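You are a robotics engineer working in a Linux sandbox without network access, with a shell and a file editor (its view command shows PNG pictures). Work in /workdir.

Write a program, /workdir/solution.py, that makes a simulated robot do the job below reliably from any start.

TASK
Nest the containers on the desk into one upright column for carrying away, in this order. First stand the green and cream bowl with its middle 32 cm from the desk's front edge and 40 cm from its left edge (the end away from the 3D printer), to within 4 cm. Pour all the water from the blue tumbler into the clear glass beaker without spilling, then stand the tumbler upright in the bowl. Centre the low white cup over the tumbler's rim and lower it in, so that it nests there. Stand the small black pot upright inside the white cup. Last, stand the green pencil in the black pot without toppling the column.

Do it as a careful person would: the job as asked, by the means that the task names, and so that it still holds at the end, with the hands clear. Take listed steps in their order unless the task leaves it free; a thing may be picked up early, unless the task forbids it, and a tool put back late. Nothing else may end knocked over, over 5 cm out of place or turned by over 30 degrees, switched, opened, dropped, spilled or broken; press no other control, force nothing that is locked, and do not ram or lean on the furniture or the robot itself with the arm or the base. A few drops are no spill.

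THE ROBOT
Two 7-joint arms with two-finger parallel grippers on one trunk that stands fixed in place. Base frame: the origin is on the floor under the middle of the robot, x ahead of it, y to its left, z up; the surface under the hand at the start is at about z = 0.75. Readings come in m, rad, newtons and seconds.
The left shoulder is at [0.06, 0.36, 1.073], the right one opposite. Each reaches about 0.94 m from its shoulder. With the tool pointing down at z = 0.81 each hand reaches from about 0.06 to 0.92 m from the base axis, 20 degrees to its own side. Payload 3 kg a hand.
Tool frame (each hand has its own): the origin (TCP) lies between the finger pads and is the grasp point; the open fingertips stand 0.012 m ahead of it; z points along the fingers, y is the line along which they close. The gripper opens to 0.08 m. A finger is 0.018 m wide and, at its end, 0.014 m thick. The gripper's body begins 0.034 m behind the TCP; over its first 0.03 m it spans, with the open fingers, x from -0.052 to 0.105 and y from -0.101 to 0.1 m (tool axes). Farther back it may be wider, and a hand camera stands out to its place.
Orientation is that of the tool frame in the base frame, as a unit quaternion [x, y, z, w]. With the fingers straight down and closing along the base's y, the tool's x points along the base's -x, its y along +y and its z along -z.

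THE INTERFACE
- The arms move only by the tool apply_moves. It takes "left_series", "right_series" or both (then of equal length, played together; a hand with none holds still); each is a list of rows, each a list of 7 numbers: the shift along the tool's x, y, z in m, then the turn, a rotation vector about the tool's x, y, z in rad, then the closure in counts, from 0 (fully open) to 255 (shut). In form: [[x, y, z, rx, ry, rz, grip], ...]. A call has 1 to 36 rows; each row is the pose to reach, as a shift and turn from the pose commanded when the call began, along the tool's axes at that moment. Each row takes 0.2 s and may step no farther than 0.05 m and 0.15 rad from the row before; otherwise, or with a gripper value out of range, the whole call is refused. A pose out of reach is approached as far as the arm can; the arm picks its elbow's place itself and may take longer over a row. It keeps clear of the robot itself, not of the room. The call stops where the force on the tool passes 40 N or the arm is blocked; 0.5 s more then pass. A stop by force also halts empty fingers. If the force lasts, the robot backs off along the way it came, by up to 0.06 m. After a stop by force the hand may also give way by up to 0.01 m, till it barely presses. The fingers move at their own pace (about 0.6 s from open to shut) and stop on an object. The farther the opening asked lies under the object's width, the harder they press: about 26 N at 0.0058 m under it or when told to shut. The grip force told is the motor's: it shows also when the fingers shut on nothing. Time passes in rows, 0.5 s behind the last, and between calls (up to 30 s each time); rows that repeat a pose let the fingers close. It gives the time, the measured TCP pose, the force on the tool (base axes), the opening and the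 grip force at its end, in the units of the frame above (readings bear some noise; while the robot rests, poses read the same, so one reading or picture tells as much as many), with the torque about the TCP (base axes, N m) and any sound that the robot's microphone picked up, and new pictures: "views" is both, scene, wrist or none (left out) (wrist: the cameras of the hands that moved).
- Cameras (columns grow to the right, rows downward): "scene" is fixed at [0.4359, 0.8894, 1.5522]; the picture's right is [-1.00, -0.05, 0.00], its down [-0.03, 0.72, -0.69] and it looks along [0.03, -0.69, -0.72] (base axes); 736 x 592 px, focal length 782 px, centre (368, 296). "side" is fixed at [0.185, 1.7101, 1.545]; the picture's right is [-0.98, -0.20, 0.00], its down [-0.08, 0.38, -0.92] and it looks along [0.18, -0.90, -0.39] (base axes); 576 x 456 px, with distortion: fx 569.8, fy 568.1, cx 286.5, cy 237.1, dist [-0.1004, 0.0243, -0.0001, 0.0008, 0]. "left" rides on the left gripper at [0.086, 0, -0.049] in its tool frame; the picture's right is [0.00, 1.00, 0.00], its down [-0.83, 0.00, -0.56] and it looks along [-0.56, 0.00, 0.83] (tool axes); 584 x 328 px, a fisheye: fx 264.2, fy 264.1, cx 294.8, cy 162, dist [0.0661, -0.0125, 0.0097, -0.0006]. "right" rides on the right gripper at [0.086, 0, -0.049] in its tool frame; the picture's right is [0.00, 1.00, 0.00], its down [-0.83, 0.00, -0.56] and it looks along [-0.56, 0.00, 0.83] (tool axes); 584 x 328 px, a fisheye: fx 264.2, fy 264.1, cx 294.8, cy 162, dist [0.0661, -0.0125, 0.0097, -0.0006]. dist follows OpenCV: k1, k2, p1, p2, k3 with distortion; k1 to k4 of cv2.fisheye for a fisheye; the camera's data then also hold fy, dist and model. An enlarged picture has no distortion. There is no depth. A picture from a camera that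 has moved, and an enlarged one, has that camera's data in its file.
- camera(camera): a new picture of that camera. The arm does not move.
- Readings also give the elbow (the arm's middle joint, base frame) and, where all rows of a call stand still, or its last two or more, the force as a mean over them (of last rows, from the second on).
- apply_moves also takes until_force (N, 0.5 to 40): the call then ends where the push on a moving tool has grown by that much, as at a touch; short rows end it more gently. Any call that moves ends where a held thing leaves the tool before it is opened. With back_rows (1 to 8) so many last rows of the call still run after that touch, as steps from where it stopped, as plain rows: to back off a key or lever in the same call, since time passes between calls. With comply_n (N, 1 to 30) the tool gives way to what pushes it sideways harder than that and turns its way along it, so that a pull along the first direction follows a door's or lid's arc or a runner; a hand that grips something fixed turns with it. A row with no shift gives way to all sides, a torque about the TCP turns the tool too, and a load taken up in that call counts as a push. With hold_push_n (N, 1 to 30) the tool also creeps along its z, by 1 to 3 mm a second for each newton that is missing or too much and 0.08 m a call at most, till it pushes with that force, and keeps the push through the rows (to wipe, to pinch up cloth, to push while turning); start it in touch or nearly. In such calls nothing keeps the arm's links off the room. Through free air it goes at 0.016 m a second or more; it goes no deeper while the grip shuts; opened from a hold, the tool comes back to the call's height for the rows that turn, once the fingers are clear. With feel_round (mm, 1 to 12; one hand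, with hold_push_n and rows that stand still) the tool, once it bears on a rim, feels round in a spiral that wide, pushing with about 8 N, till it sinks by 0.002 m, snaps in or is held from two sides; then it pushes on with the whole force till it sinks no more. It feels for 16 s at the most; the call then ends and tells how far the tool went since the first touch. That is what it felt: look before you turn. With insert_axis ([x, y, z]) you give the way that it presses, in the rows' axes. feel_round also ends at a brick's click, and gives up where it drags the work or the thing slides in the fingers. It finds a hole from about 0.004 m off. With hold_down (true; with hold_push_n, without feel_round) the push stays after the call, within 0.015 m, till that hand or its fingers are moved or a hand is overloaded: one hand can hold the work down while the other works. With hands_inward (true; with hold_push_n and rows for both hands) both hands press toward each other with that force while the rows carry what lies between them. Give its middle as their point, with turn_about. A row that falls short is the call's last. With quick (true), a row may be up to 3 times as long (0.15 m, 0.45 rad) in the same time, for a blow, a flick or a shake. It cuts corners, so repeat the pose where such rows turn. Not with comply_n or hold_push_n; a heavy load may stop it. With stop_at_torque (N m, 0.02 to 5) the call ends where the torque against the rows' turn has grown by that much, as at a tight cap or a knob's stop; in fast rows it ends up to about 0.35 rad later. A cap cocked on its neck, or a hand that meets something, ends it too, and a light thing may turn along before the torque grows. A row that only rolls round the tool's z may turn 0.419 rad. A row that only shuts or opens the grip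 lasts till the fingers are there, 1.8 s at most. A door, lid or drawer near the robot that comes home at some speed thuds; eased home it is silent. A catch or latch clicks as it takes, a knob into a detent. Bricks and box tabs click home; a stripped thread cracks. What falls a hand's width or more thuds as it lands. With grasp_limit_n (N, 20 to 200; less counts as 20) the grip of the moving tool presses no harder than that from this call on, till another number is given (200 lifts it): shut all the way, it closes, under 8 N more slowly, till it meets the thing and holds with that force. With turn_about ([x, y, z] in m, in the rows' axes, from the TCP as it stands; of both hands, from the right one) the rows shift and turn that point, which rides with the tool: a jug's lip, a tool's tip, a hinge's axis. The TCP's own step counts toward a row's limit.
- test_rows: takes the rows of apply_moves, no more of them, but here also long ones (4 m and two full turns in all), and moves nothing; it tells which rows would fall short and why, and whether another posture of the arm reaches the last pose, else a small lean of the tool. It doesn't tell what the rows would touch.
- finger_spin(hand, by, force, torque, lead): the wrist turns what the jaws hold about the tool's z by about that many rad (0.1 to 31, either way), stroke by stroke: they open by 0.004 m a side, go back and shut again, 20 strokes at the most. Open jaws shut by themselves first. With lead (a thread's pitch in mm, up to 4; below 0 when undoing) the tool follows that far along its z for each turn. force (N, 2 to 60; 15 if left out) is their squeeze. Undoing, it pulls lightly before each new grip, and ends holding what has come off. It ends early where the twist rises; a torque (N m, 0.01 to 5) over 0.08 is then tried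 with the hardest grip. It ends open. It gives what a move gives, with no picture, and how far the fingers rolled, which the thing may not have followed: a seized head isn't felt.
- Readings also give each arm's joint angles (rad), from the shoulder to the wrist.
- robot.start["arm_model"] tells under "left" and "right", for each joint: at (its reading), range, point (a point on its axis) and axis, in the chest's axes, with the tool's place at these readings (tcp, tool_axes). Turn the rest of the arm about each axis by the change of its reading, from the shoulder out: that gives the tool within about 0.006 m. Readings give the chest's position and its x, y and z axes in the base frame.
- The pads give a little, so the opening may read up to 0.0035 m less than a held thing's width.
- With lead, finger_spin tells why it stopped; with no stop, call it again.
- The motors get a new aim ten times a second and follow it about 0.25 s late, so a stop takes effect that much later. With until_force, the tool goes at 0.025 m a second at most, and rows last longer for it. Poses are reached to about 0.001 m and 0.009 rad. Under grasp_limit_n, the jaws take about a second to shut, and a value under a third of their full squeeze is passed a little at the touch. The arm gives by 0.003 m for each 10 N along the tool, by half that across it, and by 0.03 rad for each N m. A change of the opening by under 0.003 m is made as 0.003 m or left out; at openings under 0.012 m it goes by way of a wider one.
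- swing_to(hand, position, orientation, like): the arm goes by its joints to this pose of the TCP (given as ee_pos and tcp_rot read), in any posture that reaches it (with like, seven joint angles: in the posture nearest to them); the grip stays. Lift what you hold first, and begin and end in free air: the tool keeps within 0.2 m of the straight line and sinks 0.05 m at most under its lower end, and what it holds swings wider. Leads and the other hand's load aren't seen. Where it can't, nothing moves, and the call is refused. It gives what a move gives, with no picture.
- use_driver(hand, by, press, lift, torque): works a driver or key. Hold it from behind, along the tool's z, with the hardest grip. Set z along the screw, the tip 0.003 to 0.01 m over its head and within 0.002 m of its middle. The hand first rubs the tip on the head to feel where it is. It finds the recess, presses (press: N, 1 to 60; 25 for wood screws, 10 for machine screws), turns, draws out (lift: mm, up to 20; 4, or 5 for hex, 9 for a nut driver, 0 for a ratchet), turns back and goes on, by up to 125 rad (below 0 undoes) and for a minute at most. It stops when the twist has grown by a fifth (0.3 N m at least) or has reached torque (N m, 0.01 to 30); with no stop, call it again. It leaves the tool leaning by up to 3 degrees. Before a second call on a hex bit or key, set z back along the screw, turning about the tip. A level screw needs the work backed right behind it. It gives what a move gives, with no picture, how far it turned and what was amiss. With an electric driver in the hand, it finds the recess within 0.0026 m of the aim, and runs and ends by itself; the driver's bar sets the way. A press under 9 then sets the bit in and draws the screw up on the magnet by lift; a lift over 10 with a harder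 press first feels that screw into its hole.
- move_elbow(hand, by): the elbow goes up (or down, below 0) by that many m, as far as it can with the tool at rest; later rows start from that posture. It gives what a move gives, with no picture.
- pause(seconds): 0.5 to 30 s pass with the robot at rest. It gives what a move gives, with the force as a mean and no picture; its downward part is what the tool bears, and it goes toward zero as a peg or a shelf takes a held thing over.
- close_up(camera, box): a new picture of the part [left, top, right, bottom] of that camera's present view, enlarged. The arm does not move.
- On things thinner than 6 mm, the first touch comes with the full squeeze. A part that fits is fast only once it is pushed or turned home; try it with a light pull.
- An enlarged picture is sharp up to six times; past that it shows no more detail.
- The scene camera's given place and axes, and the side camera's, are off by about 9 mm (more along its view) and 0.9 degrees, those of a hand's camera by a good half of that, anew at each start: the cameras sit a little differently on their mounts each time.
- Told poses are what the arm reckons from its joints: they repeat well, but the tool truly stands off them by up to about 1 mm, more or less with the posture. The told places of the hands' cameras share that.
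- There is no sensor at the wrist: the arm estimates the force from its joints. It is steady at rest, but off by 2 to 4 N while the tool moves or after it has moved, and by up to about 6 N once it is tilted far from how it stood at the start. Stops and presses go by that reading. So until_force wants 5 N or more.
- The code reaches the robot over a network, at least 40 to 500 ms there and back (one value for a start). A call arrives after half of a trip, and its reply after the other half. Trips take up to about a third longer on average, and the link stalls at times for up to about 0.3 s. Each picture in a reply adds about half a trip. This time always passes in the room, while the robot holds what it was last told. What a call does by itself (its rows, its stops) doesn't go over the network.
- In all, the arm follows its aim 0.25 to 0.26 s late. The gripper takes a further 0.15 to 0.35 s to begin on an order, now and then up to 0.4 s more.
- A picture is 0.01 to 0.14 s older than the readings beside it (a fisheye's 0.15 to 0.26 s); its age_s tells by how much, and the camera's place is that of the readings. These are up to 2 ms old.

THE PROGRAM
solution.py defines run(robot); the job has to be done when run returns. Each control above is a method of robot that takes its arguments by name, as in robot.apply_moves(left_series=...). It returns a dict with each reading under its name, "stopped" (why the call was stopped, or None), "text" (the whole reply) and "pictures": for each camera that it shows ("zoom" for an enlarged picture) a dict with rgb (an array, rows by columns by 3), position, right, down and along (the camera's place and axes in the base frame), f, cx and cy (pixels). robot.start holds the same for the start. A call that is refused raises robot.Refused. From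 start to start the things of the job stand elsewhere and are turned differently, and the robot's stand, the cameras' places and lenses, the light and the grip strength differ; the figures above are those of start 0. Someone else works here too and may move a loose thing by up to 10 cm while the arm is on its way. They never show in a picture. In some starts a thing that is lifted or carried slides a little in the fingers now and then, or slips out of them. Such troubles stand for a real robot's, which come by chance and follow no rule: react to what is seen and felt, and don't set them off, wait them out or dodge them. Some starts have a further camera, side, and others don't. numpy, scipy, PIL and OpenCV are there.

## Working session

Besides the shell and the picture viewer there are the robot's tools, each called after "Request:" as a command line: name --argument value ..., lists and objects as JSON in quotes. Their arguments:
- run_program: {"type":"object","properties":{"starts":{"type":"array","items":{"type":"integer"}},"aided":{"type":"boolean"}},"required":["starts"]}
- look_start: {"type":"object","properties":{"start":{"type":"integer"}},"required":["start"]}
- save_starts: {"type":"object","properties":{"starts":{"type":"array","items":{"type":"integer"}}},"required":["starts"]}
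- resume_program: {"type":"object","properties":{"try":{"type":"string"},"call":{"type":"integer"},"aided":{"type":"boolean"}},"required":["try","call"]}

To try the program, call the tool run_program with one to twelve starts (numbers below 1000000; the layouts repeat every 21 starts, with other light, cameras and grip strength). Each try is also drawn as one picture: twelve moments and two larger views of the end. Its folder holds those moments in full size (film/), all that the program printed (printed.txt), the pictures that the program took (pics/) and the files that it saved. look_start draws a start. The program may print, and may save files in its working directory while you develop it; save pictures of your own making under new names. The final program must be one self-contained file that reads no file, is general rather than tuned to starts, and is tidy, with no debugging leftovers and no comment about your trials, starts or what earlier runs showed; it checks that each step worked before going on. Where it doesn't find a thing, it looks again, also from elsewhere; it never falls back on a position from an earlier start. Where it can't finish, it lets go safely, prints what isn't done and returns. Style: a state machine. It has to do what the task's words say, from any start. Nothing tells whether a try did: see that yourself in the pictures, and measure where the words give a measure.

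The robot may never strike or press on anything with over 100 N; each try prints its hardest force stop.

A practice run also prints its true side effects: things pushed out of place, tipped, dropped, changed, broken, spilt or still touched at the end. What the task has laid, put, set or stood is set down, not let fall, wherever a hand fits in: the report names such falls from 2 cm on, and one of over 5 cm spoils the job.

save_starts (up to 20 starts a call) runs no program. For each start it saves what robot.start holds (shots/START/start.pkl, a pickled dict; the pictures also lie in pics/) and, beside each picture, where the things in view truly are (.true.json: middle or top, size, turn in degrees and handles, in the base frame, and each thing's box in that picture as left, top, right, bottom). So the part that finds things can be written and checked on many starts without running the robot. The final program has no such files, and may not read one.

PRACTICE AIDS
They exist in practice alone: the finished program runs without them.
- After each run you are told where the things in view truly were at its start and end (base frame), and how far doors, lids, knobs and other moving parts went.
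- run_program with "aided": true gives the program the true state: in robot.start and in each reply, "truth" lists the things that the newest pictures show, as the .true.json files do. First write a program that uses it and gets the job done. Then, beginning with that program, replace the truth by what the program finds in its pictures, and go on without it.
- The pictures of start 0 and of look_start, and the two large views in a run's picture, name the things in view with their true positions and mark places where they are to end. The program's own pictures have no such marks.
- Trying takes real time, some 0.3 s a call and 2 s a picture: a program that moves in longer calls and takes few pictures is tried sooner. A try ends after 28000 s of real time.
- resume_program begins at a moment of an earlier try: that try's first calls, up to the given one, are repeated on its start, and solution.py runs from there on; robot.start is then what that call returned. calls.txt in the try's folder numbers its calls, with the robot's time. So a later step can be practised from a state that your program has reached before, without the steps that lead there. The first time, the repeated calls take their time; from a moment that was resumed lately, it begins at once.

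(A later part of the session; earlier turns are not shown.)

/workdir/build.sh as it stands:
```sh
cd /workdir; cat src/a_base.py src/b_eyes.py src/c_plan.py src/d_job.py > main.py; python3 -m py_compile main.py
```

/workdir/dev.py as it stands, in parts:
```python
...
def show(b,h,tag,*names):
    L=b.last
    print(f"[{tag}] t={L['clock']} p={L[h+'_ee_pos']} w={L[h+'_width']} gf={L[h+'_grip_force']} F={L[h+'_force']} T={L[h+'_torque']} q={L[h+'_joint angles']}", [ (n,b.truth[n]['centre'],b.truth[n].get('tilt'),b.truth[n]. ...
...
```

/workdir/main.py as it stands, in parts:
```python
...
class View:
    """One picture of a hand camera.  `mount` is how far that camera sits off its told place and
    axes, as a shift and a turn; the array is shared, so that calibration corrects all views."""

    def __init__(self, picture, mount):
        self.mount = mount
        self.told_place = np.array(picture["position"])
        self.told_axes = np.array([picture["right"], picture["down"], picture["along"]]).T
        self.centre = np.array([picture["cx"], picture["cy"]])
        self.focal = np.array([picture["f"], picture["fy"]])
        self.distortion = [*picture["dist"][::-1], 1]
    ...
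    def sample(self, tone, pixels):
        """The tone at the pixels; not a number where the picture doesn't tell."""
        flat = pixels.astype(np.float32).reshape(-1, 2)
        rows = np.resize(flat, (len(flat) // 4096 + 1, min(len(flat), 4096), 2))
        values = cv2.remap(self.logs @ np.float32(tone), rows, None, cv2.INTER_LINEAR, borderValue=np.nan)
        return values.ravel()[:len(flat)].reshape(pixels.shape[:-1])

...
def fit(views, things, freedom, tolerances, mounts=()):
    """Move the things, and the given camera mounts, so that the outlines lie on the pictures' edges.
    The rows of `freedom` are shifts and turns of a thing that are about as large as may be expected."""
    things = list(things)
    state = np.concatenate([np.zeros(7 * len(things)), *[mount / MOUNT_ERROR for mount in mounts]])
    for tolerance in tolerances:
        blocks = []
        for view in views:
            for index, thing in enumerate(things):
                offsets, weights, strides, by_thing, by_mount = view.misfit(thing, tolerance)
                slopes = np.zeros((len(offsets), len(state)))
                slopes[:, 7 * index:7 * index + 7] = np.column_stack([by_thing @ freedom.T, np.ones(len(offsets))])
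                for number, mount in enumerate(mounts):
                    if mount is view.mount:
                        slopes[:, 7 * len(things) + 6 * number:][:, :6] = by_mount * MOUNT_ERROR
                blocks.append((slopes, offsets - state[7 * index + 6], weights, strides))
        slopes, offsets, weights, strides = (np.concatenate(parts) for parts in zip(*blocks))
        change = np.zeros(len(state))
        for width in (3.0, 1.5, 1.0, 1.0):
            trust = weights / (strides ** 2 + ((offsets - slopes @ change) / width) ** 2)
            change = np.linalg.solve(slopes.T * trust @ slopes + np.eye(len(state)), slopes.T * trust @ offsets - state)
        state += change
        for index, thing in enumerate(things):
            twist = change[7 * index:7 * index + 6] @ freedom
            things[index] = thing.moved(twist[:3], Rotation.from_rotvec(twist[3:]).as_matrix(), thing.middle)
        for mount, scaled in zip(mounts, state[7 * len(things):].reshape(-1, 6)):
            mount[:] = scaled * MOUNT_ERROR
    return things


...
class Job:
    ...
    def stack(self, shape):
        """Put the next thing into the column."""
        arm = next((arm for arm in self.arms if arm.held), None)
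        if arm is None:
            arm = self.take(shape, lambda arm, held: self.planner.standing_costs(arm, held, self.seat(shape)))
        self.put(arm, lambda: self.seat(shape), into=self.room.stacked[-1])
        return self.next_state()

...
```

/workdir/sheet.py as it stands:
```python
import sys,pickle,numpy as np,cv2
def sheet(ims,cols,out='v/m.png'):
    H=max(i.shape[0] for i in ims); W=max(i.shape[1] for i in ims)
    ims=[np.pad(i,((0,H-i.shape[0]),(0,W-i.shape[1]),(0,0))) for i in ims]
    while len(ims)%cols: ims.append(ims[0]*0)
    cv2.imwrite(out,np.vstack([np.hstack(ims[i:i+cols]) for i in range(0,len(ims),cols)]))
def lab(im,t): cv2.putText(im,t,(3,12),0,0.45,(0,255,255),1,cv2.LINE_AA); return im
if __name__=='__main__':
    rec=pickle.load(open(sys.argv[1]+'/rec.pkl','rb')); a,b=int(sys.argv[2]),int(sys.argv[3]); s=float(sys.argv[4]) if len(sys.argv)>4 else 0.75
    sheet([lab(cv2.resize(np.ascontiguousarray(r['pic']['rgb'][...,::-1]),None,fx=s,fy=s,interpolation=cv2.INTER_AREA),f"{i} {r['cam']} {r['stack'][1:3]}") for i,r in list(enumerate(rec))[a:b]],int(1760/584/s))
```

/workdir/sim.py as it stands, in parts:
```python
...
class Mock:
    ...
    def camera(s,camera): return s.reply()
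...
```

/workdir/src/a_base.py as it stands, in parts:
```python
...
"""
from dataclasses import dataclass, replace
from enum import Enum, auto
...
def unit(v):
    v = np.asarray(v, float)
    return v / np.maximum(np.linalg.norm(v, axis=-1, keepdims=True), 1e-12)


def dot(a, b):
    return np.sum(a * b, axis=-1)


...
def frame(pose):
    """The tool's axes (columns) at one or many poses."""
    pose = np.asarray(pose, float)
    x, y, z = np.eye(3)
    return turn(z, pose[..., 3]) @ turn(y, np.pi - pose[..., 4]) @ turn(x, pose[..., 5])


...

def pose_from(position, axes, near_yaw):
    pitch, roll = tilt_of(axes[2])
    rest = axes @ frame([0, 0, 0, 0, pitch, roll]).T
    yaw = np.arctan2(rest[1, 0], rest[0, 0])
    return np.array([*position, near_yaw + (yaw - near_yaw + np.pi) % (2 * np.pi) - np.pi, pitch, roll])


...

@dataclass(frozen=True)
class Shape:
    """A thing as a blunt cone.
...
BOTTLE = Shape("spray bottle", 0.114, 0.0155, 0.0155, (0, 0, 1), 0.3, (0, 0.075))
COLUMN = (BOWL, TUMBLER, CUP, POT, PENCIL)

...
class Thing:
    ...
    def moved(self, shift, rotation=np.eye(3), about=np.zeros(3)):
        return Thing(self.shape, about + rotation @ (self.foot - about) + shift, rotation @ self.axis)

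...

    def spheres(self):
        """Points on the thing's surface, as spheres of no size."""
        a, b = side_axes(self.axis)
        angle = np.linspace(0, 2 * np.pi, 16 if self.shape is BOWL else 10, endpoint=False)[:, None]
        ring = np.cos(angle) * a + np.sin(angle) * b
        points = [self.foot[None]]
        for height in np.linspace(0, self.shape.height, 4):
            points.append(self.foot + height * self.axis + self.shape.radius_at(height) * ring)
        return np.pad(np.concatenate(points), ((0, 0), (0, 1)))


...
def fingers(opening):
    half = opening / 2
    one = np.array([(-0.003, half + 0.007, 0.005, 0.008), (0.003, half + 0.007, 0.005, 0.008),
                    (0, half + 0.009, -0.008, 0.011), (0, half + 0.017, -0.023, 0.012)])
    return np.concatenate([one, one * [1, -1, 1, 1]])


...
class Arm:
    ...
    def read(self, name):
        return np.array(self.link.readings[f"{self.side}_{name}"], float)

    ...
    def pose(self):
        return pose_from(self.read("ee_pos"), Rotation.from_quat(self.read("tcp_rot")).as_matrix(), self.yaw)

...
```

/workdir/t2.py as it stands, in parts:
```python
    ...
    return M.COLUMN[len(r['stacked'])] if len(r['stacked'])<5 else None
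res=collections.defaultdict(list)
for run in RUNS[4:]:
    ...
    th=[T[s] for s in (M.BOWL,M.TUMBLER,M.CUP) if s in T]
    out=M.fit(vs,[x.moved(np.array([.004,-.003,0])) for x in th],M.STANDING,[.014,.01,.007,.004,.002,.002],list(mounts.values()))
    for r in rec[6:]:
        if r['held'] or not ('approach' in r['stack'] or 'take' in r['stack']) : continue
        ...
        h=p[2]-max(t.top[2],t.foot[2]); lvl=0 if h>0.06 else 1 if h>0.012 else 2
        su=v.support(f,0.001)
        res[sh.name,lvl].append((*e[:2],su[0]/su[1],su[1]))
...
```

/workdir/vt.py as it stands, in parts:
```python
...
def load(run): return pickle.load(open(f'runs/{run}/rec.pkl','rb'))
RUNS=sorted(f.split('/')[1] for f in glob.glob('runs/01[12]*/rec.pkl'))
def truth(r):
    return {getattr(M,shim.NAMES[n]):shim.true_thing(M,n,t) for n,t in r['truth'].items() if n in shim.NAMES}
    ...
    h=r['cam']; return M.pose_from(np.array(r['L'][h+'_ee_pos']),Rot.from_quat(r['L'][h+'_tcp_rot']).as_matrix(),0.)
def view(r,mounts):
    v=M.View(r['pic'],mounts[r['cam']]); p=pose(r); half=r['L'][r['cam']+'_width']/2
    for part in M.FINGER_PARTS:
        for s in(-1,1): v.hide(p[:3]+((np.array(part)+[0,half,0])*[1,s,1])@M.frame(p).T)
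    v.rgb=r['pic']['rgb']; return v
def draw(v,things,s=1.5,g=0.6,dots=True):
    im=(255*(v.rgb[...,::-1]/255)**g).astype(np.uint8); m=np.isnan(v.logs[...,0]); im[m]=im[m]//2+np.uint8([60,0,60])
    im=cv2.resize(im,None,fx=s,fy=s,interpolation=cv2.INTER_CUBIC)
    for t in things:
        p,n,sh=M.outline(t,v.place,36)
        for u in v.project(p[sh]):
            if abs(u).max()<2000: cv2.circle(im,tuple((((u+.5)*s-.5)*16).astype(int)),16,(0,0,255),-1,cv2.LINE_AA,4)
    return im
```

```bash
cd /workdir && python3 - <<'E'
s=open('src/a_base.py').read()
a=s.index('@dataclass(frozen=True)\nclass Shape'); b=s.index('COLUMN = (')
s=s[:a]+'''# A tone weighs the logarithms of red, green and blue so that it drops by 1 or more at a thing's edge.
WHITE = (3.5, 0, 0)
BLUE = (-8, 4, 4)
GREEN = (-6.5, 6.5, 0)
PALE_BLUE = (0, 0, 3.3)
BLACK = (-2.2, -2.2, -2.2)
GLASS = (4, 4, 4)


@dataclass(frozen=True)
class Shape:
    """A thing as a blunt cone, which shows its tone between the heights `seen`.
    The next thing of the column rests in it at the height `floor`."""
    name: str
    height: float
    foot_radius: float
    rim_radius: float
    tone: tuple
    seen: tuple
    floor: float = 0.0

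    def radius_at(self, height):
        return self.foot_radius + (self.rim_radius - self.foot_radius) * height / self.height


BOWL = Shape("bowl", 0.065, 0.056, 0.0777, WHITE, (0.061, 0.065), floor=0.004)
TUMBLER = Shape("tumbler", 0.095, 0.032, 0.0362, BLUE, (0, 0.0945), floor=0.049)
BEAKER = Shape("beaker", 0.095, 0.034, 0.035, GLASS, (0, 0.095))
CUP = Shape("cup", 0.045, 0.028, 0.033, WHITE, (0, 0.0442), floor=0.004)
POT = Shape("pot", 0.058, 0.018, 0.018, BLACK, (0, 0.058), floor=0.004)
PENCIL = Shape("pencil", 0.127, 0.0036, 0.0036, GREEN, (0.01, 0.117))
BOTTLE = Shape("spray bottle", 0.114, 0.0155, 0.0155, PALE_BLUE, (0, 0.075))
'''+s[b:]
open('src/a_base.py','w').write(s)
E
cat > src/b_eyes.py <<'E'


# --------------------------------------------------------------------------------------------
# Seeing

LENS_LIMIT = 1.08
OUTLINE_ERROR = 0.0007
MOUNT_ERROR = np.array([0.004, 0.004, 0.006, 0.006, 0.006, 0.006])
STANDING = np.diag([0.02, 0.02, 0, 0, 0, 0])
LYING = np.diag([0.02, 0.02, 0, 0, 0, 0.2])

# One finger of the shut gripper: its two parts, and the seam between its dark pad and its light body.
FINGER_PARTS = np.array([[(x, y, z) for x in (-0.0115, 0.0115) for y, z in section] for section in (
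    [(0, 0.013), (0.016, 0.013), (-0.001, -0.012), (0.021, -0.012)],
    [(0.002, -0.012), (0.021, -0.012), (0.008, -0.045), (0.04, -0.045)])])
PAD_SEAM = np.array([(0.0097, 0.0086, 0.011), (0.0097, 0.0086, -0.004), (-0.0097, 0.0084, -0.004)])


def outline(thing, eye, count):
    """Points of a thing's outline as seen from the eye, the outward direction at each, and which
    of them show.  The thing may stand for many: its foot and axis can be arrays."""
    shape = thing.shape
    foot, axis = thing.foot[..., None, :], thing.axis[..., None, :]
    eye_height = dot(eye - foot, axis)
    radial = eye - foot - eye_height[..., None] * axis
    near = unit(radial)
    side = np.cross(axis, near)
    graze = shape.radius_at(eye_height) / np.linalg.norm(radial, axis=-1)

    flank_part = np.ptp(shape.seen) / (np.ptp(shape.seen) + 3 * shape.rim_radius)
    ring = np.linspace(-np.pi, np.pi, max(round(count * (1 - flank_part)), 4), endpoint=False)
    flank = np.linspace(*shape.seen, int(count * flank_part / 2) + 2)[1:-1]
    flank_angle = np.arccos(np.clip(graze, -1, 1)) + 0 * flank
    angle = np.concatenate([ring + 0 * graze, ring + 0 * graze, flank_angle, -flank_angle], -1)[..., None]
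    height = np.concatenate([np.repeat(shape.seen, len(ring)), flank, flank])[:, None]
    out = np.cos(angle) * near + np.sin(angle) * side
    points = foot + height * axis + shape.radius_at(height) * out

    wall_shows = np.cos(ring) > graze
    shows = np.concatenate([wall_shows != (eye_height < shape.seen[0]),
                            (wall_shows != (eye_height > shape.seen[1])) | (shape.tone is GLASS),
                            np.repeat(np.abs(graze) < 1, 2 * len(flank), -1)], -1)
    tangent = np.where(np.arange(len(height))[:, None] < 2 * len(ring), np.cross(axis, out), axis)
    normal = unit(np.cross(points - eye, tangent))
    middle = foot + np.mean(shape.seen) * axis
    return points, normal * np.sign(dot(normal, points - middle))[..., None], shows


class View:
    """One picture of a hand camera.  `mount` is how far that camera sits off its told place and
    axes, as a shift and a turn; the array is shared, so that calibration corrects all views."""

    def __init__(self, picture, mount, pose, opening):
        self.mount, self.pose, self.opening = mount, pose, opening
        self.told_place = np.array(picture["position"])
        self.told_axes = np.array([picture["right"], picture["down"], picture["along"]]).T
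        self.centre = np.array([picture["cx"], picture["cy"]])
        self.focal = np.array([picture["f"], picture["fy"]])
        self.distortion = [*picture["dist"][::-1], 1]
        self.logs = np.log(cv2.GaussianBlur(picture["rgb"].astype(np.float32), (0, 0), 0.8) + 8)

    @property
    def place(self):
        return self.told_place + self.told_axes @ self.mount[:3]

    def project(self, points, limit=LENS_LIMIT):
        axes = self.told_axes @ Rotation.from_rotvec(self.mount[3:]).as_matrix()
        local = (points - self.place) @ axes
        off_axis = np.sqrt(local[..., :1] ** 2 + local[..., 1:2] ** 2) + 1e-12
        angle = np.arctan2(off_axis, local[..., 2:])
        bent = np.where(angle < limit, angle * np.polyval(self.distortion, angle * angle), 9.0)
        return self.centre + self.focal * local[..., :2] * (bent / off_axis)

    def on_fingers(self, points):
        """Points given on one shut finger, as they lie on each of the two fingers."""
        return [self.pose[:3] + (points + [0, self.opening / 2, 0]) * [1, side, 1] @ frame(self.pose).T for side in (1, -1)]

    def seams(self):
        """Points along the seams of the finger pads, and the directions away from the pads."""
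        points, normals = [], []
        for side, corners in zip((1, -1), self.on_fingers(PAD_SEAM)):
            for start, end in zip(corners, corners[1:]):
                points.append(np.linspace(start, end, 12)[2:-2])
                normals.append(unit(np.cross(side * (end - start), points[-1] - self.place)))
        return np.concatenate(points), np.concatenate(normals)

    def without(self, things=()):
        """A copy of the view in which the fingers and the given things are left out of all judgement."""
        cover = np.zeros(self.logs.shape[:2], np.uint8)
        for points in [*np.concatenate(self.on_fingers(FINGER_PARTS)), *[thing.spheres(24)[:, :3] for thing in things]]:
            pixels = self.project(points, limit=1.6)
            pixels = pixels[np.linalg.norm(pixels - self.centre, axis=1) < 1000]
            if len(pixels) > 2:
                cv2.fillConvexPoly(cover, cv2.convexHull(pixels.astype(np.int32)), 1)
        view = copy(self)
        view.logs = np.where(cv2.dilate(cover, np.ones((7, 7), np.uint8))[..., None], np.float32("nan"), self.logs)
        return view

    def sample(self, tone, pixels):
        """The tone at the pixels; not a number where the picture doesn't tell."""
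        flat = np.append(pixels, [0, 0]).astype(np.float32).reshape(-1, 2)
        rows = np.resize(flat, (len(flat) // 4096 + 1, min(len(flat), 4096), 2))
        values = cv2.remap(cv2.transform(self.logs, np.float32([tone])), rows, None, cv2.INTER_LINEAR, borderValue=np.nan)
        return values.ravel()[:len(flat) - 1].reshape(pixels.shape[:-1])

    def edges(self, tone, points, normals, tolerance, steps):
        """How far the tone drops at `steps` offsets to either side of the points, within the tolerance.
        Also gives one such step in pixels, and the pixels to a metre."""
        pixels = self.project(points)
        outward = (self.project(points + 1e-4 * normals) - pixels) / 1e-4
        scale = np.linalg.norm(outward, axis=-1)
        stride = np.maximum(tolerance * scale / (steps + 0.5), 1)
        offsets = np.arange(-steps - 1, steps + 2)[:, None] * (stride[..., None] * unit(outward))[..., None, :]
        rise = np.diff(self.sample(tone, pixels[..., None, :] + offsets))
        drop = 1.4 * np.hypot(rise[..., 1:], rise[..., :-1]) if tone is GLASS else -rise[..., 1:] - rise[..., :-1]
        return drop, stride, scale

    def support(self, thing, tolerance, count):
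        """Which part of the outline has an edge near it, and which part can be judged at all."""
        points, normals, shows = outline(thing, self.place, count)
        drop = np.full(shows.shape, np.nan)
        drop[shows] = self.edges(thing.shape.tone, points[shows], normals[shows], tolerance, 1)[0].max(-1)
        return np.stack([np.nansum(np.clip(drop, 0, 1), -1), np.isfinite(drop).sum(-1)]) / shows.sum(-1)

    def misfit(self, tone, points, normals, tolerance):
        """For each point, the offset in pixels of the likeliest edge near it, the weight and the
        coarseness of that finding, and the pixels by which a shift of the point closes the offset."""
        drop, stride, scale = self.edges(tone, points, normals, tolerance, 4)
        before, at, after = drop[:, :-2], drop[:, 1:-1], drop[:, 2:]
        steps = np.arange(-3, 4)
        offsets = steps + (before - after) / np.minimum(2 * (before + after - 2 * at), -1e-6)
        peaks = np.where((at >= before) & (at >= after) & (at > 0.3), at, 0)
        pick = np.arange(len(points)), np.argmax(np.sqrt(peaks) * np.exp(-steps ** 2 / 18), 1)
        weights = np.minimum(peaks[pick], 1) ** 2 / (1 + (scale * OUTLINE_ERROR) ** 2)
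        return np.where(weights > 0, offsets[pick] * stride, 0), weights, stride, scale[:, None] * normals


def fit(views, things, freedom, tolerances, mounts=()):
    """Move the things, and the given camera mounts, so that the outlines lie on the pictures' edges.
    The rows of `freedom` are shifts and turns of a thing that are about as large as may be expected.
    Each thing has a seventh unknown: the pixels by which blur makes it look wider."""
    things = list(things)
    bare = [view.without() for view in views]
    state = np.concatenate([np.zeros(7 * len(things)), *[mount / MOUNT_ERROR for mount in mounts]])

    def equations(view, tone, points, normals, tolerance, index=None):
        offsets, weights, strides, pixels = view.misfit(tone, points, normals, tolerance)
        slopes = np.zeros((len(points), len(state)))
        if index is not None:
            by_twist = np.hstack([pixels, np.cross(points - things[index].middle, pixels)])
            slopes[:, 7 * index:7 * index + 7] = np.column_stack([by_twist @ freedom.T, np.ones(len(points))])
            offsets = offsets - state[7 * index + 6]
        for number, mount in enumerate(mounts):
            if mount is view.mount:
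                by_twist = np.hstack([pixels @ view.told_axes, np.cross(points - view.place, pixels) @ view.told_axes])
                slopes[:, 7 * len(things) + 6 * number:][:, :6] = -by_twist * MOUNT_ERROR
        return slopes, offsets, weights, strides

    for tolerance in tolerances:
        blocks = [equations(view, BLACK, *view.seams(), tolerance) for view in views if mounts and tolerance < 0.008]
        for view in bare:
            for index, thing in enumerate(things):
                points, normals, shows = outline(thing, view.place, 80)
                blocks.append(equations(view, thing.shape.tone, points[shows], normals[shows], tolerance, index))
        slopes, offsets, weights, strides = (np.concatenate(parts) for parts in zip(*blocks))
        change = np.zeros(len(state))
        for width in (3.0, 1.5, 1.0, 1.0):
            trust = weights / (strides ** 2 + ((offsets - slopes @ change) / width) ** 2)
            change = np.linalg.solve(slopes.T * trust @ slopes + np.eye(len(state)), slopes.T * trust @ offsets - state)
        state += change
        for index, thing in enumerate(things):
            twist = change[7 * index:7 * index + 6] @ freedom
            things[index] = thing.moved(twist[:3], Rotation.from_rotvec(twist[3:]).as_matrix(), thing.middle)
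        for mount, scaled in zip(mounts, state[7 * len(things):].reshape(-1, 6)):
            mount[:] = scaled * MOUNT_ERROR
    return things
E
sed -i 's/^from dataclasses import/from copy import copy\nfrom dataclasses import/; s/    def spheres(self):/    def spheres(self, count=None):/; s/angle = np.linspace(0, 2 \* np.pi, 16 if self.shape is BOWL else 10, endpoint=False)/angle = np.linspace(0, 2 * np.pi, count or (16 if self.shape is BOWL else 10), endpoint=False)/' src/a_base.py
sh build.sh
python3 - <<'E'
s=open('/workdir/vt.py').read()
a=s.index('def view('); b=s.index('def draw')
s=s[:a]+'''def view(r,mounts):
    v=M.View(r['pic'],mounts[r['cam']],pose(r),r['L'][r['cam']+'_width']); v.rgb=r['pic']['rgb']; return v
SH={'place_bowl':M.BOWL,'pour':M.TUMBLER}
def target(r):
    for k in SH:
        if k in r['stack']: return SH[k]
    return M.COLUMN[len(r['stacked'])] if len(r['stacked'])<5 else None
'''+s[b:]
open('/workdir/vt.py','w').write(s)
s=open('/workdir/t2.py').read()
s=s.replace("[.014,.01,.007,.004,.002,.002]","[.014,.01,.007,.005,.003,.002,.001]").replace("v.support(f,0.001)","v.without().support(f,0.001,48)+1e-9").replace("    for r in rec[6:]:","    print(run,[np.round((a.foot-b.foot)[:2]*1000,1).tolist() for a,b in zip(out,th)],[np.round((mounts[k]-ref[run][k])*1000,1).tolist() for k in mounts])\n    for r in rec[6:]:").replace("res=coll","ref=pickle.load(open('ref.pkl','rb'));res=coll")
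open('/workdir/t2.py','w').write(s)
E
python3 t2.py
```

```text
012_start10 [[-0.5, 1.0], [-0.1, -0.8], [-0.0, 0.3]] [[-0.9, 0.1, 0.2, 0.3, 1.7, -0.1], [-0.3, 0.2, 0.0, -0.9, 1.2, -3.5]]
012_start11 [[-0.4, 0.1], [0.6, 0.5], [0.6, 0.8]] [[0.2, 0.1, -0.2, -0.5, -0.2, 1.6], [0.2, 0.3, 0.0, 0.0, -1.2, 2.3]]
012_start3 [[-1.1, 1.4], [-0.1, -2.4], [-1.0, 0.0]] [[-0.2, 0.7, 0.2, 2.0, -1.7, -3.0], [-0.7, 0.1, 0.1, -0.5, 2.3, -8.2]]
012_start5 [[0.2, 0.2], [0.1, 0.4], [0.3, 0.1]] [[-0.1, -0.7, -0.2, -1.9, 0.5, -0.6], [-0.1, 0.6, 0.4, 0.4, -0.2, -0.9]]
012_start6 [[-1.2, 1.7], [0.1, 0.9], [0.1, 1.1]] [[-0.6, 0.7, 0.5, 1.9, -0.1, -1.0], [-0.1, -0.0, 0.1, -0.9, 1.2, -0.9]]
012_start7 [[-0.3, -0.1], [1.3, -0.2], [0.5, -0.1]] [[-0.6, 0.6, 0.4, 0.4, 1.8, -1.3], [-0.1, 0.4, -0.1, 0.2, -0.6, 0.7]]
012_start8 [[-1.2, 0.6], [-0.4, -0.2], [-0.4, -0.2]] [[-0.1, -0.0, 0.3, -0.8, -0.6, -0.7], [0.1, 0.2, 0.4, -0.2, 0.7, -0.6]]
012_start9 [[0.6, 0.2], [0.3, -0.4], [0.9, -0.2]] [[-0.5, -0.1, 0.2, -0.0, 2.0, -1.5], [0.2, 0.0, 0.1, -0.6, -1.2, -0.2]]
('bowl', 0) (-0.7,-0.1|0.92,1.0) (-0.2,0.3|1.00,1.0) (-0.9,-1.4|1.00,0.3) (-1.1,-1.3|1.00,1.0) (-0.6,-0.0|1.00,1.0) (0.1,0.6|0.97,1.0) (0.9,0.1|1.00,1.0) (0.9,0.9|0.97,1.0) (-1.0,0.0|1.00,1.0)
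('bowl', 1) (-1.3,-0.1|0.79,0.9) (-0.8,-0.1|0.94,0.9) (2.8,0.0|1.00,0.0) (-1.3,-1.0|0.83,0.9) (-1.2,-0.5|0.84,0.9) (0.2,0.5|0.69,0.9) (0.3,-0.5|0.89,0.9) (0.9,0.9|0.69,0.9) (-1.3,0.1|0.89,0.9)
('bowl', 2) (-1.6,-0.1|0.53,0.5) (-1.2,0.2|0.76,0.5) (2.8,-0.0|1.00,0.0) (-0.9,-0.9|0.68,0.5) (-0.6,-0.3|0.88,0.5) (-0.2,0.5|0.58,0.4) (-0.3,-0.6|0.73,0.6) (0.6,0.8|0.55,0.5) (-1.9,-1.5|0.70,0.5)
('cup', 0) (0.8,-0.2|1.00,1.0) (0.0,0.2|1.00,1.0) (0.6,-1.5|1.00,1.0) (1.5,-0.6|1.00,1.0) (-0.1,-1.2|1.00,1.0) (-0.2,-0.3|1.00,1.0) (-0.1,-0.6|1.00,1.0) (-0.0,-0.1|0.99,1.0)
('cup', 1) (-0.3,-0.2|1.00,1.0) (-0.6,0.0|1.00,1.0) (0.4,-1.4|1.00,1.0) (0.4,-0.2|1.00,1.0) (-0.5,-0.9|1.00,1.0) (-0.5,-0.8|1.00,1.0) (-0.8,-0.3|1.00,1.0) (-1.0,0.1|0.95,1.0)
('cup', 2) (-0.5,0.1|0.93,0.9) (-0.9,0.1|1.00,0.7) (-0.7,-1.1|1.00,0.8) (0.2,-0.3|0.99,0.9) (-0.9,-0.8|1.00,0.9) (-0.8,-0.7|1.00,0.9) (-1.3,-0.4|0.98,0.9) (-1.1,0.1|0.88,0.9)
('pencil', 0) (0.7,0.1|0.98,1.0) (0.9,0.5|0.99,1.0) (1.4,-1.2|0.98,1.0) (-0.0,0.7|0.99,1.0) (-2.8,2.7|0.89,1.0) (1.2,-2.8|0.96,1.0) (0.5,-2.9|0.96,1.0) (1.0,0.5|0.99,1.0) (-2.4,2.9|0.87,1.0) (1.3,-2.8|0.90,1.0)
('pencil', 1) (1.3,0.0|0.98,1.0) (2.1,0.0|0.99,1.0) (2.3,-1.0|0.99,1.0) (-5.8,0.1|1.00,0.6) (-5.1,0.1|0.92,1.0) (1.0,-2.8|0.76,1.0) (3.0,-0.1|0.95,1.0) (0.2,-2.8|0.74,1.0) (-5.2,0.0|1.00,0.6) (-0.9,0.0|0.97,1.0) (0.6,-2.8|0.77,1.0)
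('pencil', 2) (-11.4,-0.4|0.88,1.0) (-13.2,-0.2|0.90,1.0) (-8.2,-1.1|0.90,1.0) (-2.0,0.1|0.96,1.0) (1.4,-0.8|0.65,1.0) (2.4,0.3|0.97,0.9) (2.4,-0.1|0.98,1.0)
('pot', 0) (-0.9,-2.0|0.58,1.0) (0.8,0.0|0.61,1.0) (-2.2,-1.8|0.83,1.0) (-2.3,-1.3|0.68,1.0) (0.1,-1.1|0.61,1.0) (1.9,0.6|0.33,1.0) (-3.9,0.5|0.73,1.0) (-3.0,-0.1|0.95,1.0) (-2.4,-0.1|0.90,1.0)
('pot', 1) (0.1,-1.3|0.74,1.0) (0.7,-0.4|0.69,1.0) (-1.6,-2.6|0.77,1.0) (-2.8,-0.7|0.80,1.0) (0.8,-1.4|0.62,1.0) (-3.9,0.8|0.61,1.0) (-2.8,0.4|0.77,1.0) (-1.2,-1.8|0.91,1.0) (-2.0,-0.2|0.96,1.0)
('pot', 2) (-0.6,-0.6|0.78,1.0) (-0.3,-0.8|0.79,1.0) (-1.5,-1.1|0.91,1.0) (-1.4,-0.6|0.83,1.0) (-2.3,-1.3|0.73,1.0) (0.3,-0.1|0.62,1.0) (-1.1,1.1|0.88,1.0) (-1.6,0.1|0.98,1.0)
('tumbler', 0) (-0.1,-0.7|1.00,1.0) (0.2,0.5|1.00,1.0) (-0.7,-0.7|0.88,1.0) (-1.0,0.3|1.00,1.0) (-0.1,0.1|1.00,1.0) (0.3,-0.0|1.00,1.0) (-0.7,-0.5|1.00,1.0) (-0.2,-0.0|1.00,1.0)
('tumbler', 1) (-0.2,-0.7|1.00,0.8) (0.0,-0.0|1.00,1.0) (-0.4,-0.5|0.93,1.0) (-1.0,-0.1|1.00,0.9) (-0.5,-0.5|1.00,1.0) (0.1,0.1|1.00,1.0) (-0.5,-0.4|1.00,0.8) (-0.7,-0.5|1.00,1.0)
('tumbler', 2) (-0.1,-0.8|1.00,0.3) (0.3,-0.4|1.00,0.6) (0.1,-0.7|1.00,0.6) (-1.0,-0.0|1.00,0.3) (-0.6,-0.3|1.00,0.7) (-0.1,0.1|1.00,0.4) (-0.5,-0.3|1.00,0.3) (-0.6,-0.5|1.00,0.6)
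```

```bash
cd /workdir && cat > t5.py <<'E'
from vt import *
import sys
ref=pickle.load(open('ref.pkl','rb')); sh=getattr(M,sys.argv[1]); lv=[int(c) for c in sys.argv[2]]; ims=[]; half=int(sys.argv[3])
for run in RUNS[4:]:
    rec=load(run)
    for r in rec[6:]:
        if r['held'] or not ('approach' in r['stack'] or 'take' in r['stack']) or target(r) is not sh: continue
        t=truth(r)[sh]; v=view(r,ref[run]); p=pose(r)
        h=p[2]-max(t.top[2],t.foot[2]); lvl=0 if h>0.06 else 1 if h>0.012 else 2
        if lvl not in lv: continue
        s=145/half; im=draw(v,[t],s,0.5); c=(v.project(t.middle)*s).astype(int)+300
        im=np.pad(im,((300,300),(300,300),(0,0)))[c[1]-145:c[1]+145,c[0]-145:c[0]+145].copy()
        ims.append(lab(im,run[4:]+f' {lvl}'))
sheet(ims,6)
E
python3 t5.py POT 01 60; cp v/m.png v/a.png; python3 t5.py PENCIL 01 125
```

```text
(no output)
```

View /workdir/v/a.png

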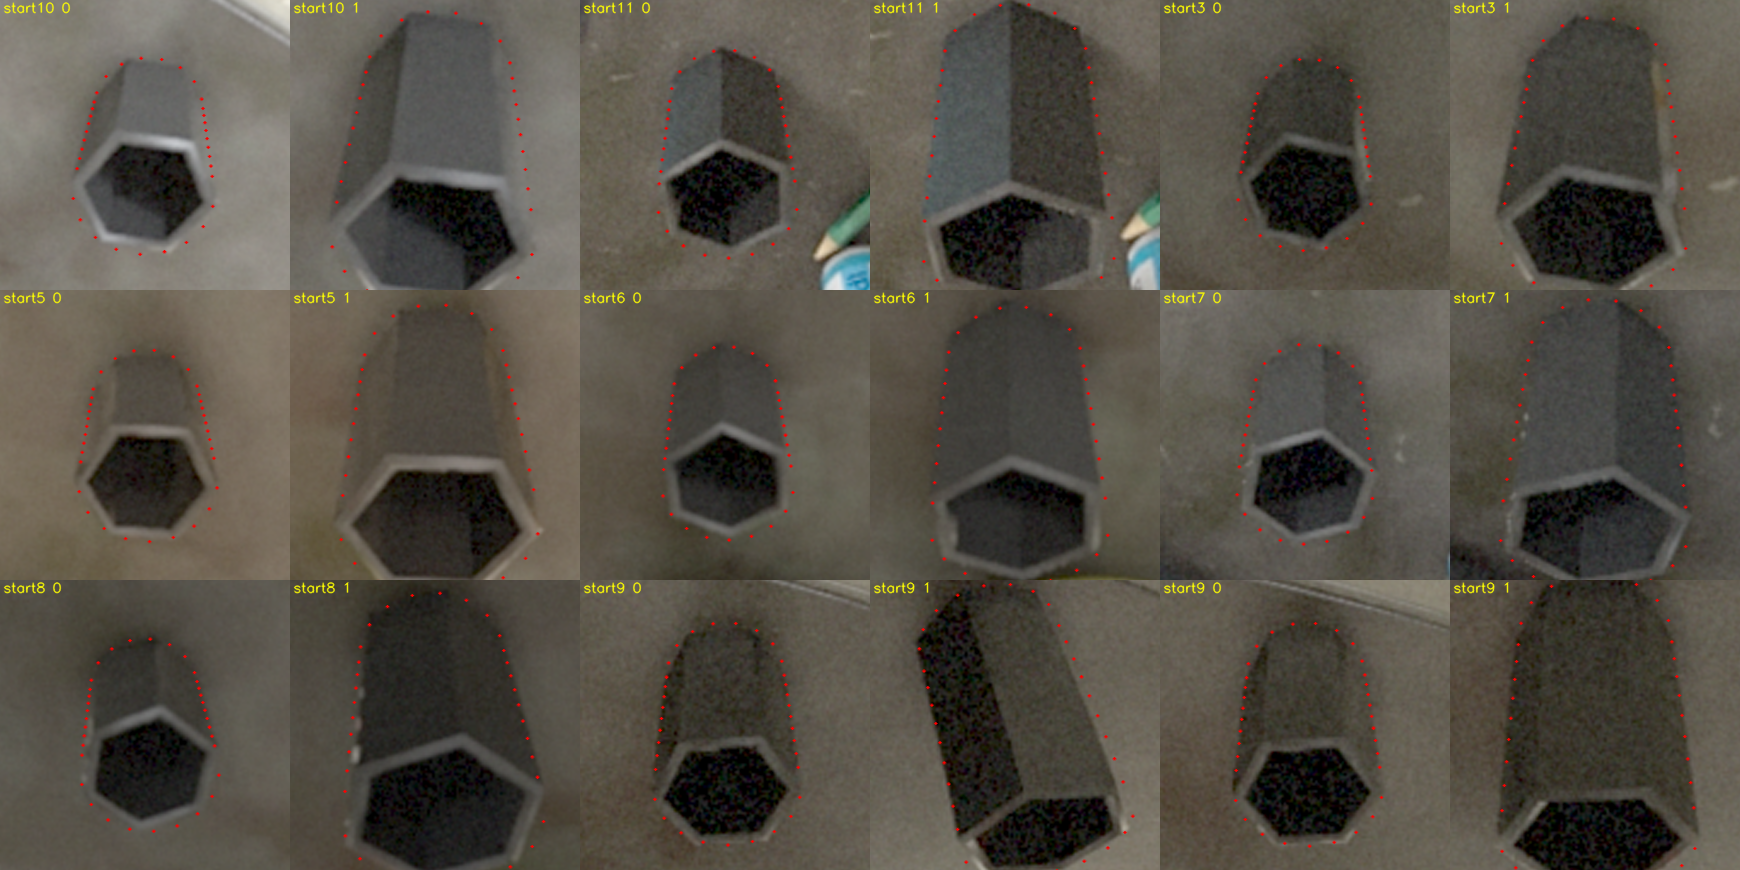

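View /workdir/v/m.png

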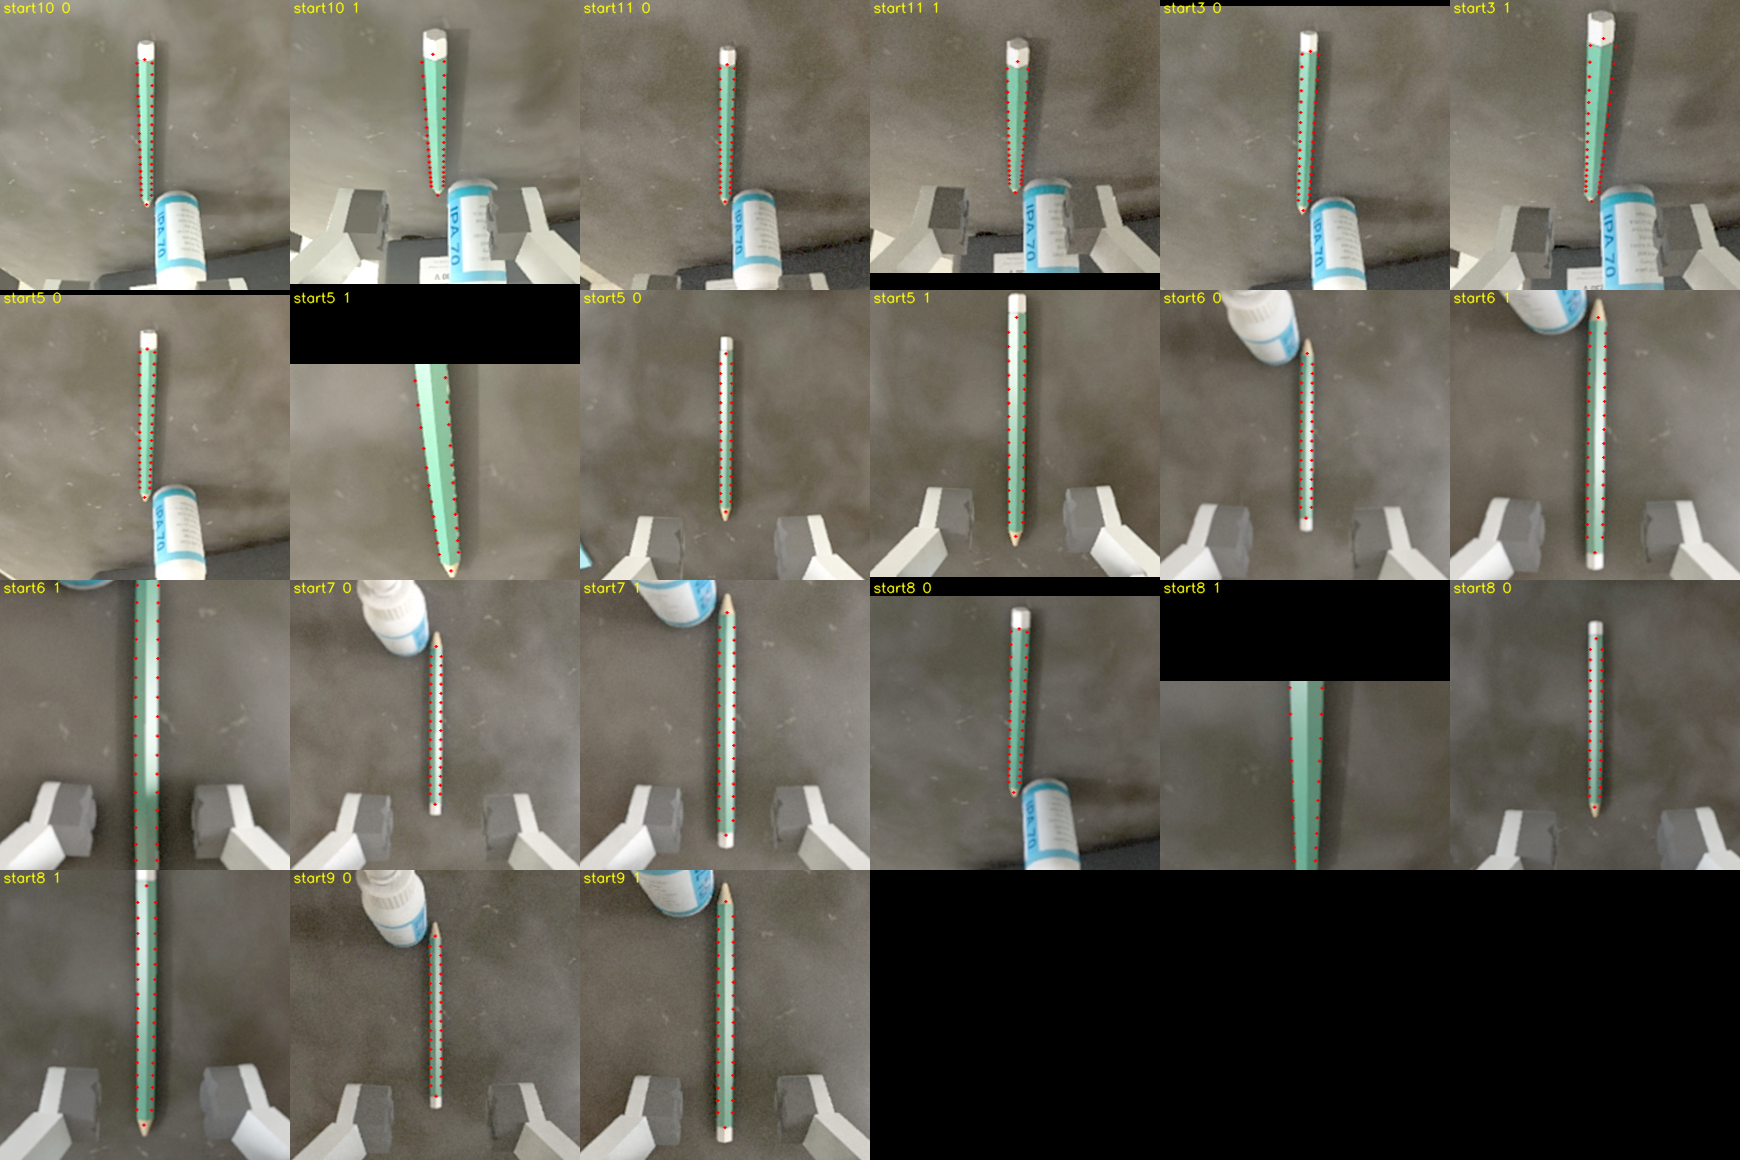

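```bash
cd /workdir && python3 - <<'E'
s=open('src/b_eyes.py').read()
a=s.index('    flank_part = '); b=s.index('class View')
s=s[:a]+'''    low, high = shape.seen
    flank_part = (high - low) / (high - low + 3 * shape.rim_radius + 0.02)
    ring = np.linspace(-np.pi, np.pi, 2 * round(count * (1 - flank_part) / 2), endpoint=False) + 0 * graze
    flank = np.linspace(low, high, int(count * flank_part / 2) + 2)[1:-1]
    flank_angle = np.arccos(np.clip(graze, -1, 1)) + 0 * flank
    wall_shows, true = np.cos(ring) > graze, np.ones(ring.shape, bool)
    parts = [(ring, low, shape.radius_at(low), wall_shows != (eye_height < low)),
             (ring, high, shape.radius_at(high), (wall_shows != (eye_height > high)) | (shape.tone is GLASS))]
    if shape.mouth:
        parts.append((ring, high, shape.mouth, true & (eye_height > high + 0.01)))
    parts += [(sign * flank_angle, flank, shape.radius_at(flank), np.abs(graze) < 1) for sign in (-1, 1)]
    angle, height, radius, shows = (np.concatenate(column, -1)[..., None]
                                    for column in zip(*[np.broadcast_arrays(*part) for part in parts]))

    out = np.cos(angle) * near + np.sin(angle) * side
    points = foot + height * axis + radius * out
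    tangent = np.where((height > low) & (height < high), axis, np.cross(axis, out))
    normal = unit(np.cross(points - eye, tangent))
    return points, normal * np.sign(dot(normal, out))[..., None], shows[..., 0]


'''+s[b:]
s=s.replace("    wall_shows, true = np.cos(ring) > graze, np.ones(ring.shape, bool)\n","    wall_shows = np.cos(ring) > graze\n").replace("true & (eye_height > high + 0.01)","eye_height > high + 0.01")
s=s.replace("STANDING = np.diag([0.02, 0.02, 0, 0, 0, 0])","STANDING = np.diag([0.004, 0.004, 0, 0, 0, 0])").replace("LYING = np.diag([0.02, 0.02, 0, 0, 0, 0.2])","LYING = np.diag([0.003, 0.003, 0, 0, 0, 0.08])")
open('src/b_eyes.py','w').write(s)
s=open('src/a_base.py').read()
s=s.replace("    floor: float = 0.0\n","    floor: float = 0.0\n    mouth: float = 0.0\n").replace("BLACK, (0, 0.058), floor=0.004)","BLACK, (0, 0.058), floor=0.004, mouth=0.0148)")
s=s.replace("GREEN, (0.01, 0.117))","LIT_GREEN, (0.001, 0.126))").replace("PALE_BLUE = ","LIT_GREEN = (-1.5, 3.5, 0)\nPALE_BLUE = ")
s=s.replace('''which shows its tone between the heights `seen`.
''','''which shows its tone between the heights `seen` and within the
    radius `mouth` of its opening.
''')
open('src/a_base.py','w').write(s)
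E
sh build.sh; python3 t2.py | grep -v 012_
```

```text
('bowl', 0) (-0.7,-0.1|0.93,1.0) (-0.2,0.3|1.00,1.0) (-0.5,-1.3|1.00,0.3) (-1.1,-1.3|1.00,1.0) (-0.6,0.0|1.00,1.0) (0.1,0.6|0.97,1.0) (0.9,0.1|1.00,1.0) (0.9,0.9|0.97,1.0) (-1.1,0.1|1.00,1.0)
('bowl', 1) (-1.2,-0.2|0.79,0.9) (-0.8,-0.1|0.94,0.9) (2.8,0.0|1.00,0.0) (-1.3,-1.0|0.84,0.9) (-1.2,-0.5|0.84,0.9) (0.2,0.5|0.68,0.9) (0.3,-0.5|0.89,0.9) (0.8,0.9|0.69,0.9) (-1.4,0.1|0.89,0.9)
('bowl', 2) (-1.6,-0.1|0.50,0.5) (-1.0,0.2|0.75,0.6) (2.8,-0.0|1.00,0.0) (-0.9,-0.9|0.73,0.5) (-0.6,-0.3|0.89,0.5) (-0.2,0.4|0.54,0.5) (-0.3,-0.7|0.72,0.5) (0.5,0.6|0.52,0.5) (-2.0,-1.6|0.67,0.5)
('cup', 0) (0.8,-0.2|1.00,1.0) (0.0,0.2|1.00,1.0) (0.6,-1.4|1.00,1.0) (1.5,-0.6|1.00,1.0) (-0.2,-1.1|1.00,1.0) (-0.2,-0.4|1.00,1.0) (-0.1,-0.6|1.00,1.0) (-0.1,-0.1|0.99,1.0)
('cup', 1) (-0.3,-0.2|1.00,1.0) (-0.6,0.0|1.00,1.0) (0.4,-1.4|1.00,1.0) (0.4,-0.1|1.00,1.0) (-0.5,-0.9|1.00,1.0) (-0.5,-0.8|1.00,1.0) (-0.8,-0.3|1.00,1.0) (-1.0,0.1|0.96,1.0)
('cup', 2) (-0.5,0.1|0.94,0.9) (-0.9,0.1|1.00,0.7) (-0.7,-1.1|1.00,0.8) (0.2,-0.3|0.99,0.9) (-1.0,-0.8|1.00,0.9) (-0.8,-0.7|1.00,0.9) (-1.3,-0.4|0.97,0.9) (-1.2,0.1|0.87,0.9)
('pencil', 0) (0.5,0.1|0.90,1.0) (0.6,0.4|0.92,1.0) (0.8,-1.2|0.91,1.0) (-0.5,0.6|0.93,1.0) (-1.8,0.0|0.99,1.0) (-0.1,0.1|0.97,1.0) (-0.8,0.0|0.97,1.0) (-0.3,0.4|0.94,1.0) (-0.9,-0.1|0.99,1.0) (-0.3,-0.2|0.97,1.0)
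('pencil', 1) (1.5,-0.0|0.87,1.0) (2.1,0.0|0.90,1.0) (3.0,-1.0|0.89,1.0) (1.3,0.4|0.81,0.6) (-1.3,0.2|0.94,1.0) (-0.4,-0.1|0.95,1.0) (1.7,-0.1|0.97,0.9) (-1.9,-0.1|0.92,1.0) (1.3,0.1|0.81,0.6) (-0.7,0.0|0.95,1.0) (-1.1,-0.2|0.93,1.0)
('pencil', 2) (-1.7,-0.2|0.89,1.0) (0.2,-0.2|0.81,1.0) (-0.8,-1.0|0.89,1.0) (-1.3,0.1|1.00,0.8) (1.2,0.1|0.96,0.9) (-0.5,0.1|1.00,0.8) (1.3,-0.2|0.96,0.9)
('pot', 0) (-0.3,-0.8|0.69,1.0) (-0.8,0.1|0.75,1.0) (-0.6,-0.8|0.73,1.0) (0.5,-0.5|0.75,1.0) (-1.4,-1.0|0.74,1.0) (0.1,0.8|0.60,1.0) (-0.7,0.6|0.78,1.0) (0.4,-0.2|0.88,1.0) (0.4,-0.1|0.89,1.0)
('pot', 1) (-0.3,-1.1|0.79,1.0) (-1.5,-0.4|0.81,1.0) (-0.7,-1.6|0.75,1.0) (-0.4,-0.6|0.80,1.0) (-1.9,-1.4|0.66,1.0) (-0.4,0.6|0.69,1.0) (-1.7,0.4|0.83,1.0) (0.1,-1.1|0.94,1.0) (-0.7,-0.1|0.95,1.0)
('pot', 2) (0.1,-0.6|0.88,1.0) (-2.3,-0.8|0.81,1.0) (-0.5,-1.1|0.93,1.0) (-0.2,-0.6|0.89,1.0) (-2.4,-1.3|0.84,1.0) (-0.7,-0.1|0.70,1.0) (-1.8,0.5|0.84,1.0) (-1.0,0.2|0.99,1.0)
('tumbler', 0) (-0.1,-0.7|1.00,1.0) (0.2,0.5|1.00,1.0) (-0.6,-0.6|0.85,1.0) (-1.0,0.3|1.00,1.0) (-0.1,0.1|1.00,1.0) (0.3,-0.0|1.00,1.0) (-0.7,-0.6|1.00,1.0) (-0.2,-0.0|1.00,1.0)
('tumbler', 1) (-0.2,-0.7|1.00,0.9) (0.1,-0.0|1.00,1.0) (-0.4,-0.4|0.93,1.0) (-1.0,-0.1|1.00,0.9) (-0.5,-0.5|1.00,1.0) (0.1,0.1|1.00,1.0) (-0.5,-0.4|1.00,0.9) (-0.7,-0.5|1.00,1.0)
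('tumbler', 2) (-0.1,-0.8|1.00,0.3) (0.5,-0.4|1.00,0.6) (0.1,-0.7|1.00,0.6) (-1.0,-0.0|1.00,0.4) (-0.4,-0.3|1.00,0.7) (-0.1,0.2|1.00,0.4) (-0.5,-0.3|1.00,0.3) (-0.6,-0.4|1.00,0.6)
```

```bash
cd /workdir && cat > t6.py <<'E'
from vt import *
ref=pickle.load(open('ref.pkl','rb')); ims=[]
for run in RUNS:
    rec=load(run); t=truth(rec[5]).get(M.BEAKER)
    for i,r in enumerate(rec[:6]):
        v=view(r,ref[run]); s=1.6
        im=draw(v,[],s,0.6); u=v.project(t.middle)
        if abs(u).max()>700: ims.append(np.zeros((145,145,3),np.uint8)); continue
        for q in (t.foot,t.top): cv2.circle(im,tuple((v.project(q)*s).astype(int)),1,(0,0,255),-1)
        c=(u*s).astype(int)+400
        im=np.pad(im,((400,400),(400,400),(0,0)))[c[1]-72:c[1]+73,c[0]-72:c[0]+73].copy()
        ims.append(lab(im,run[9:]+f' {i}'))
sheet(ims,12)
E
python3 t6.py
```

```text
(no output)
```

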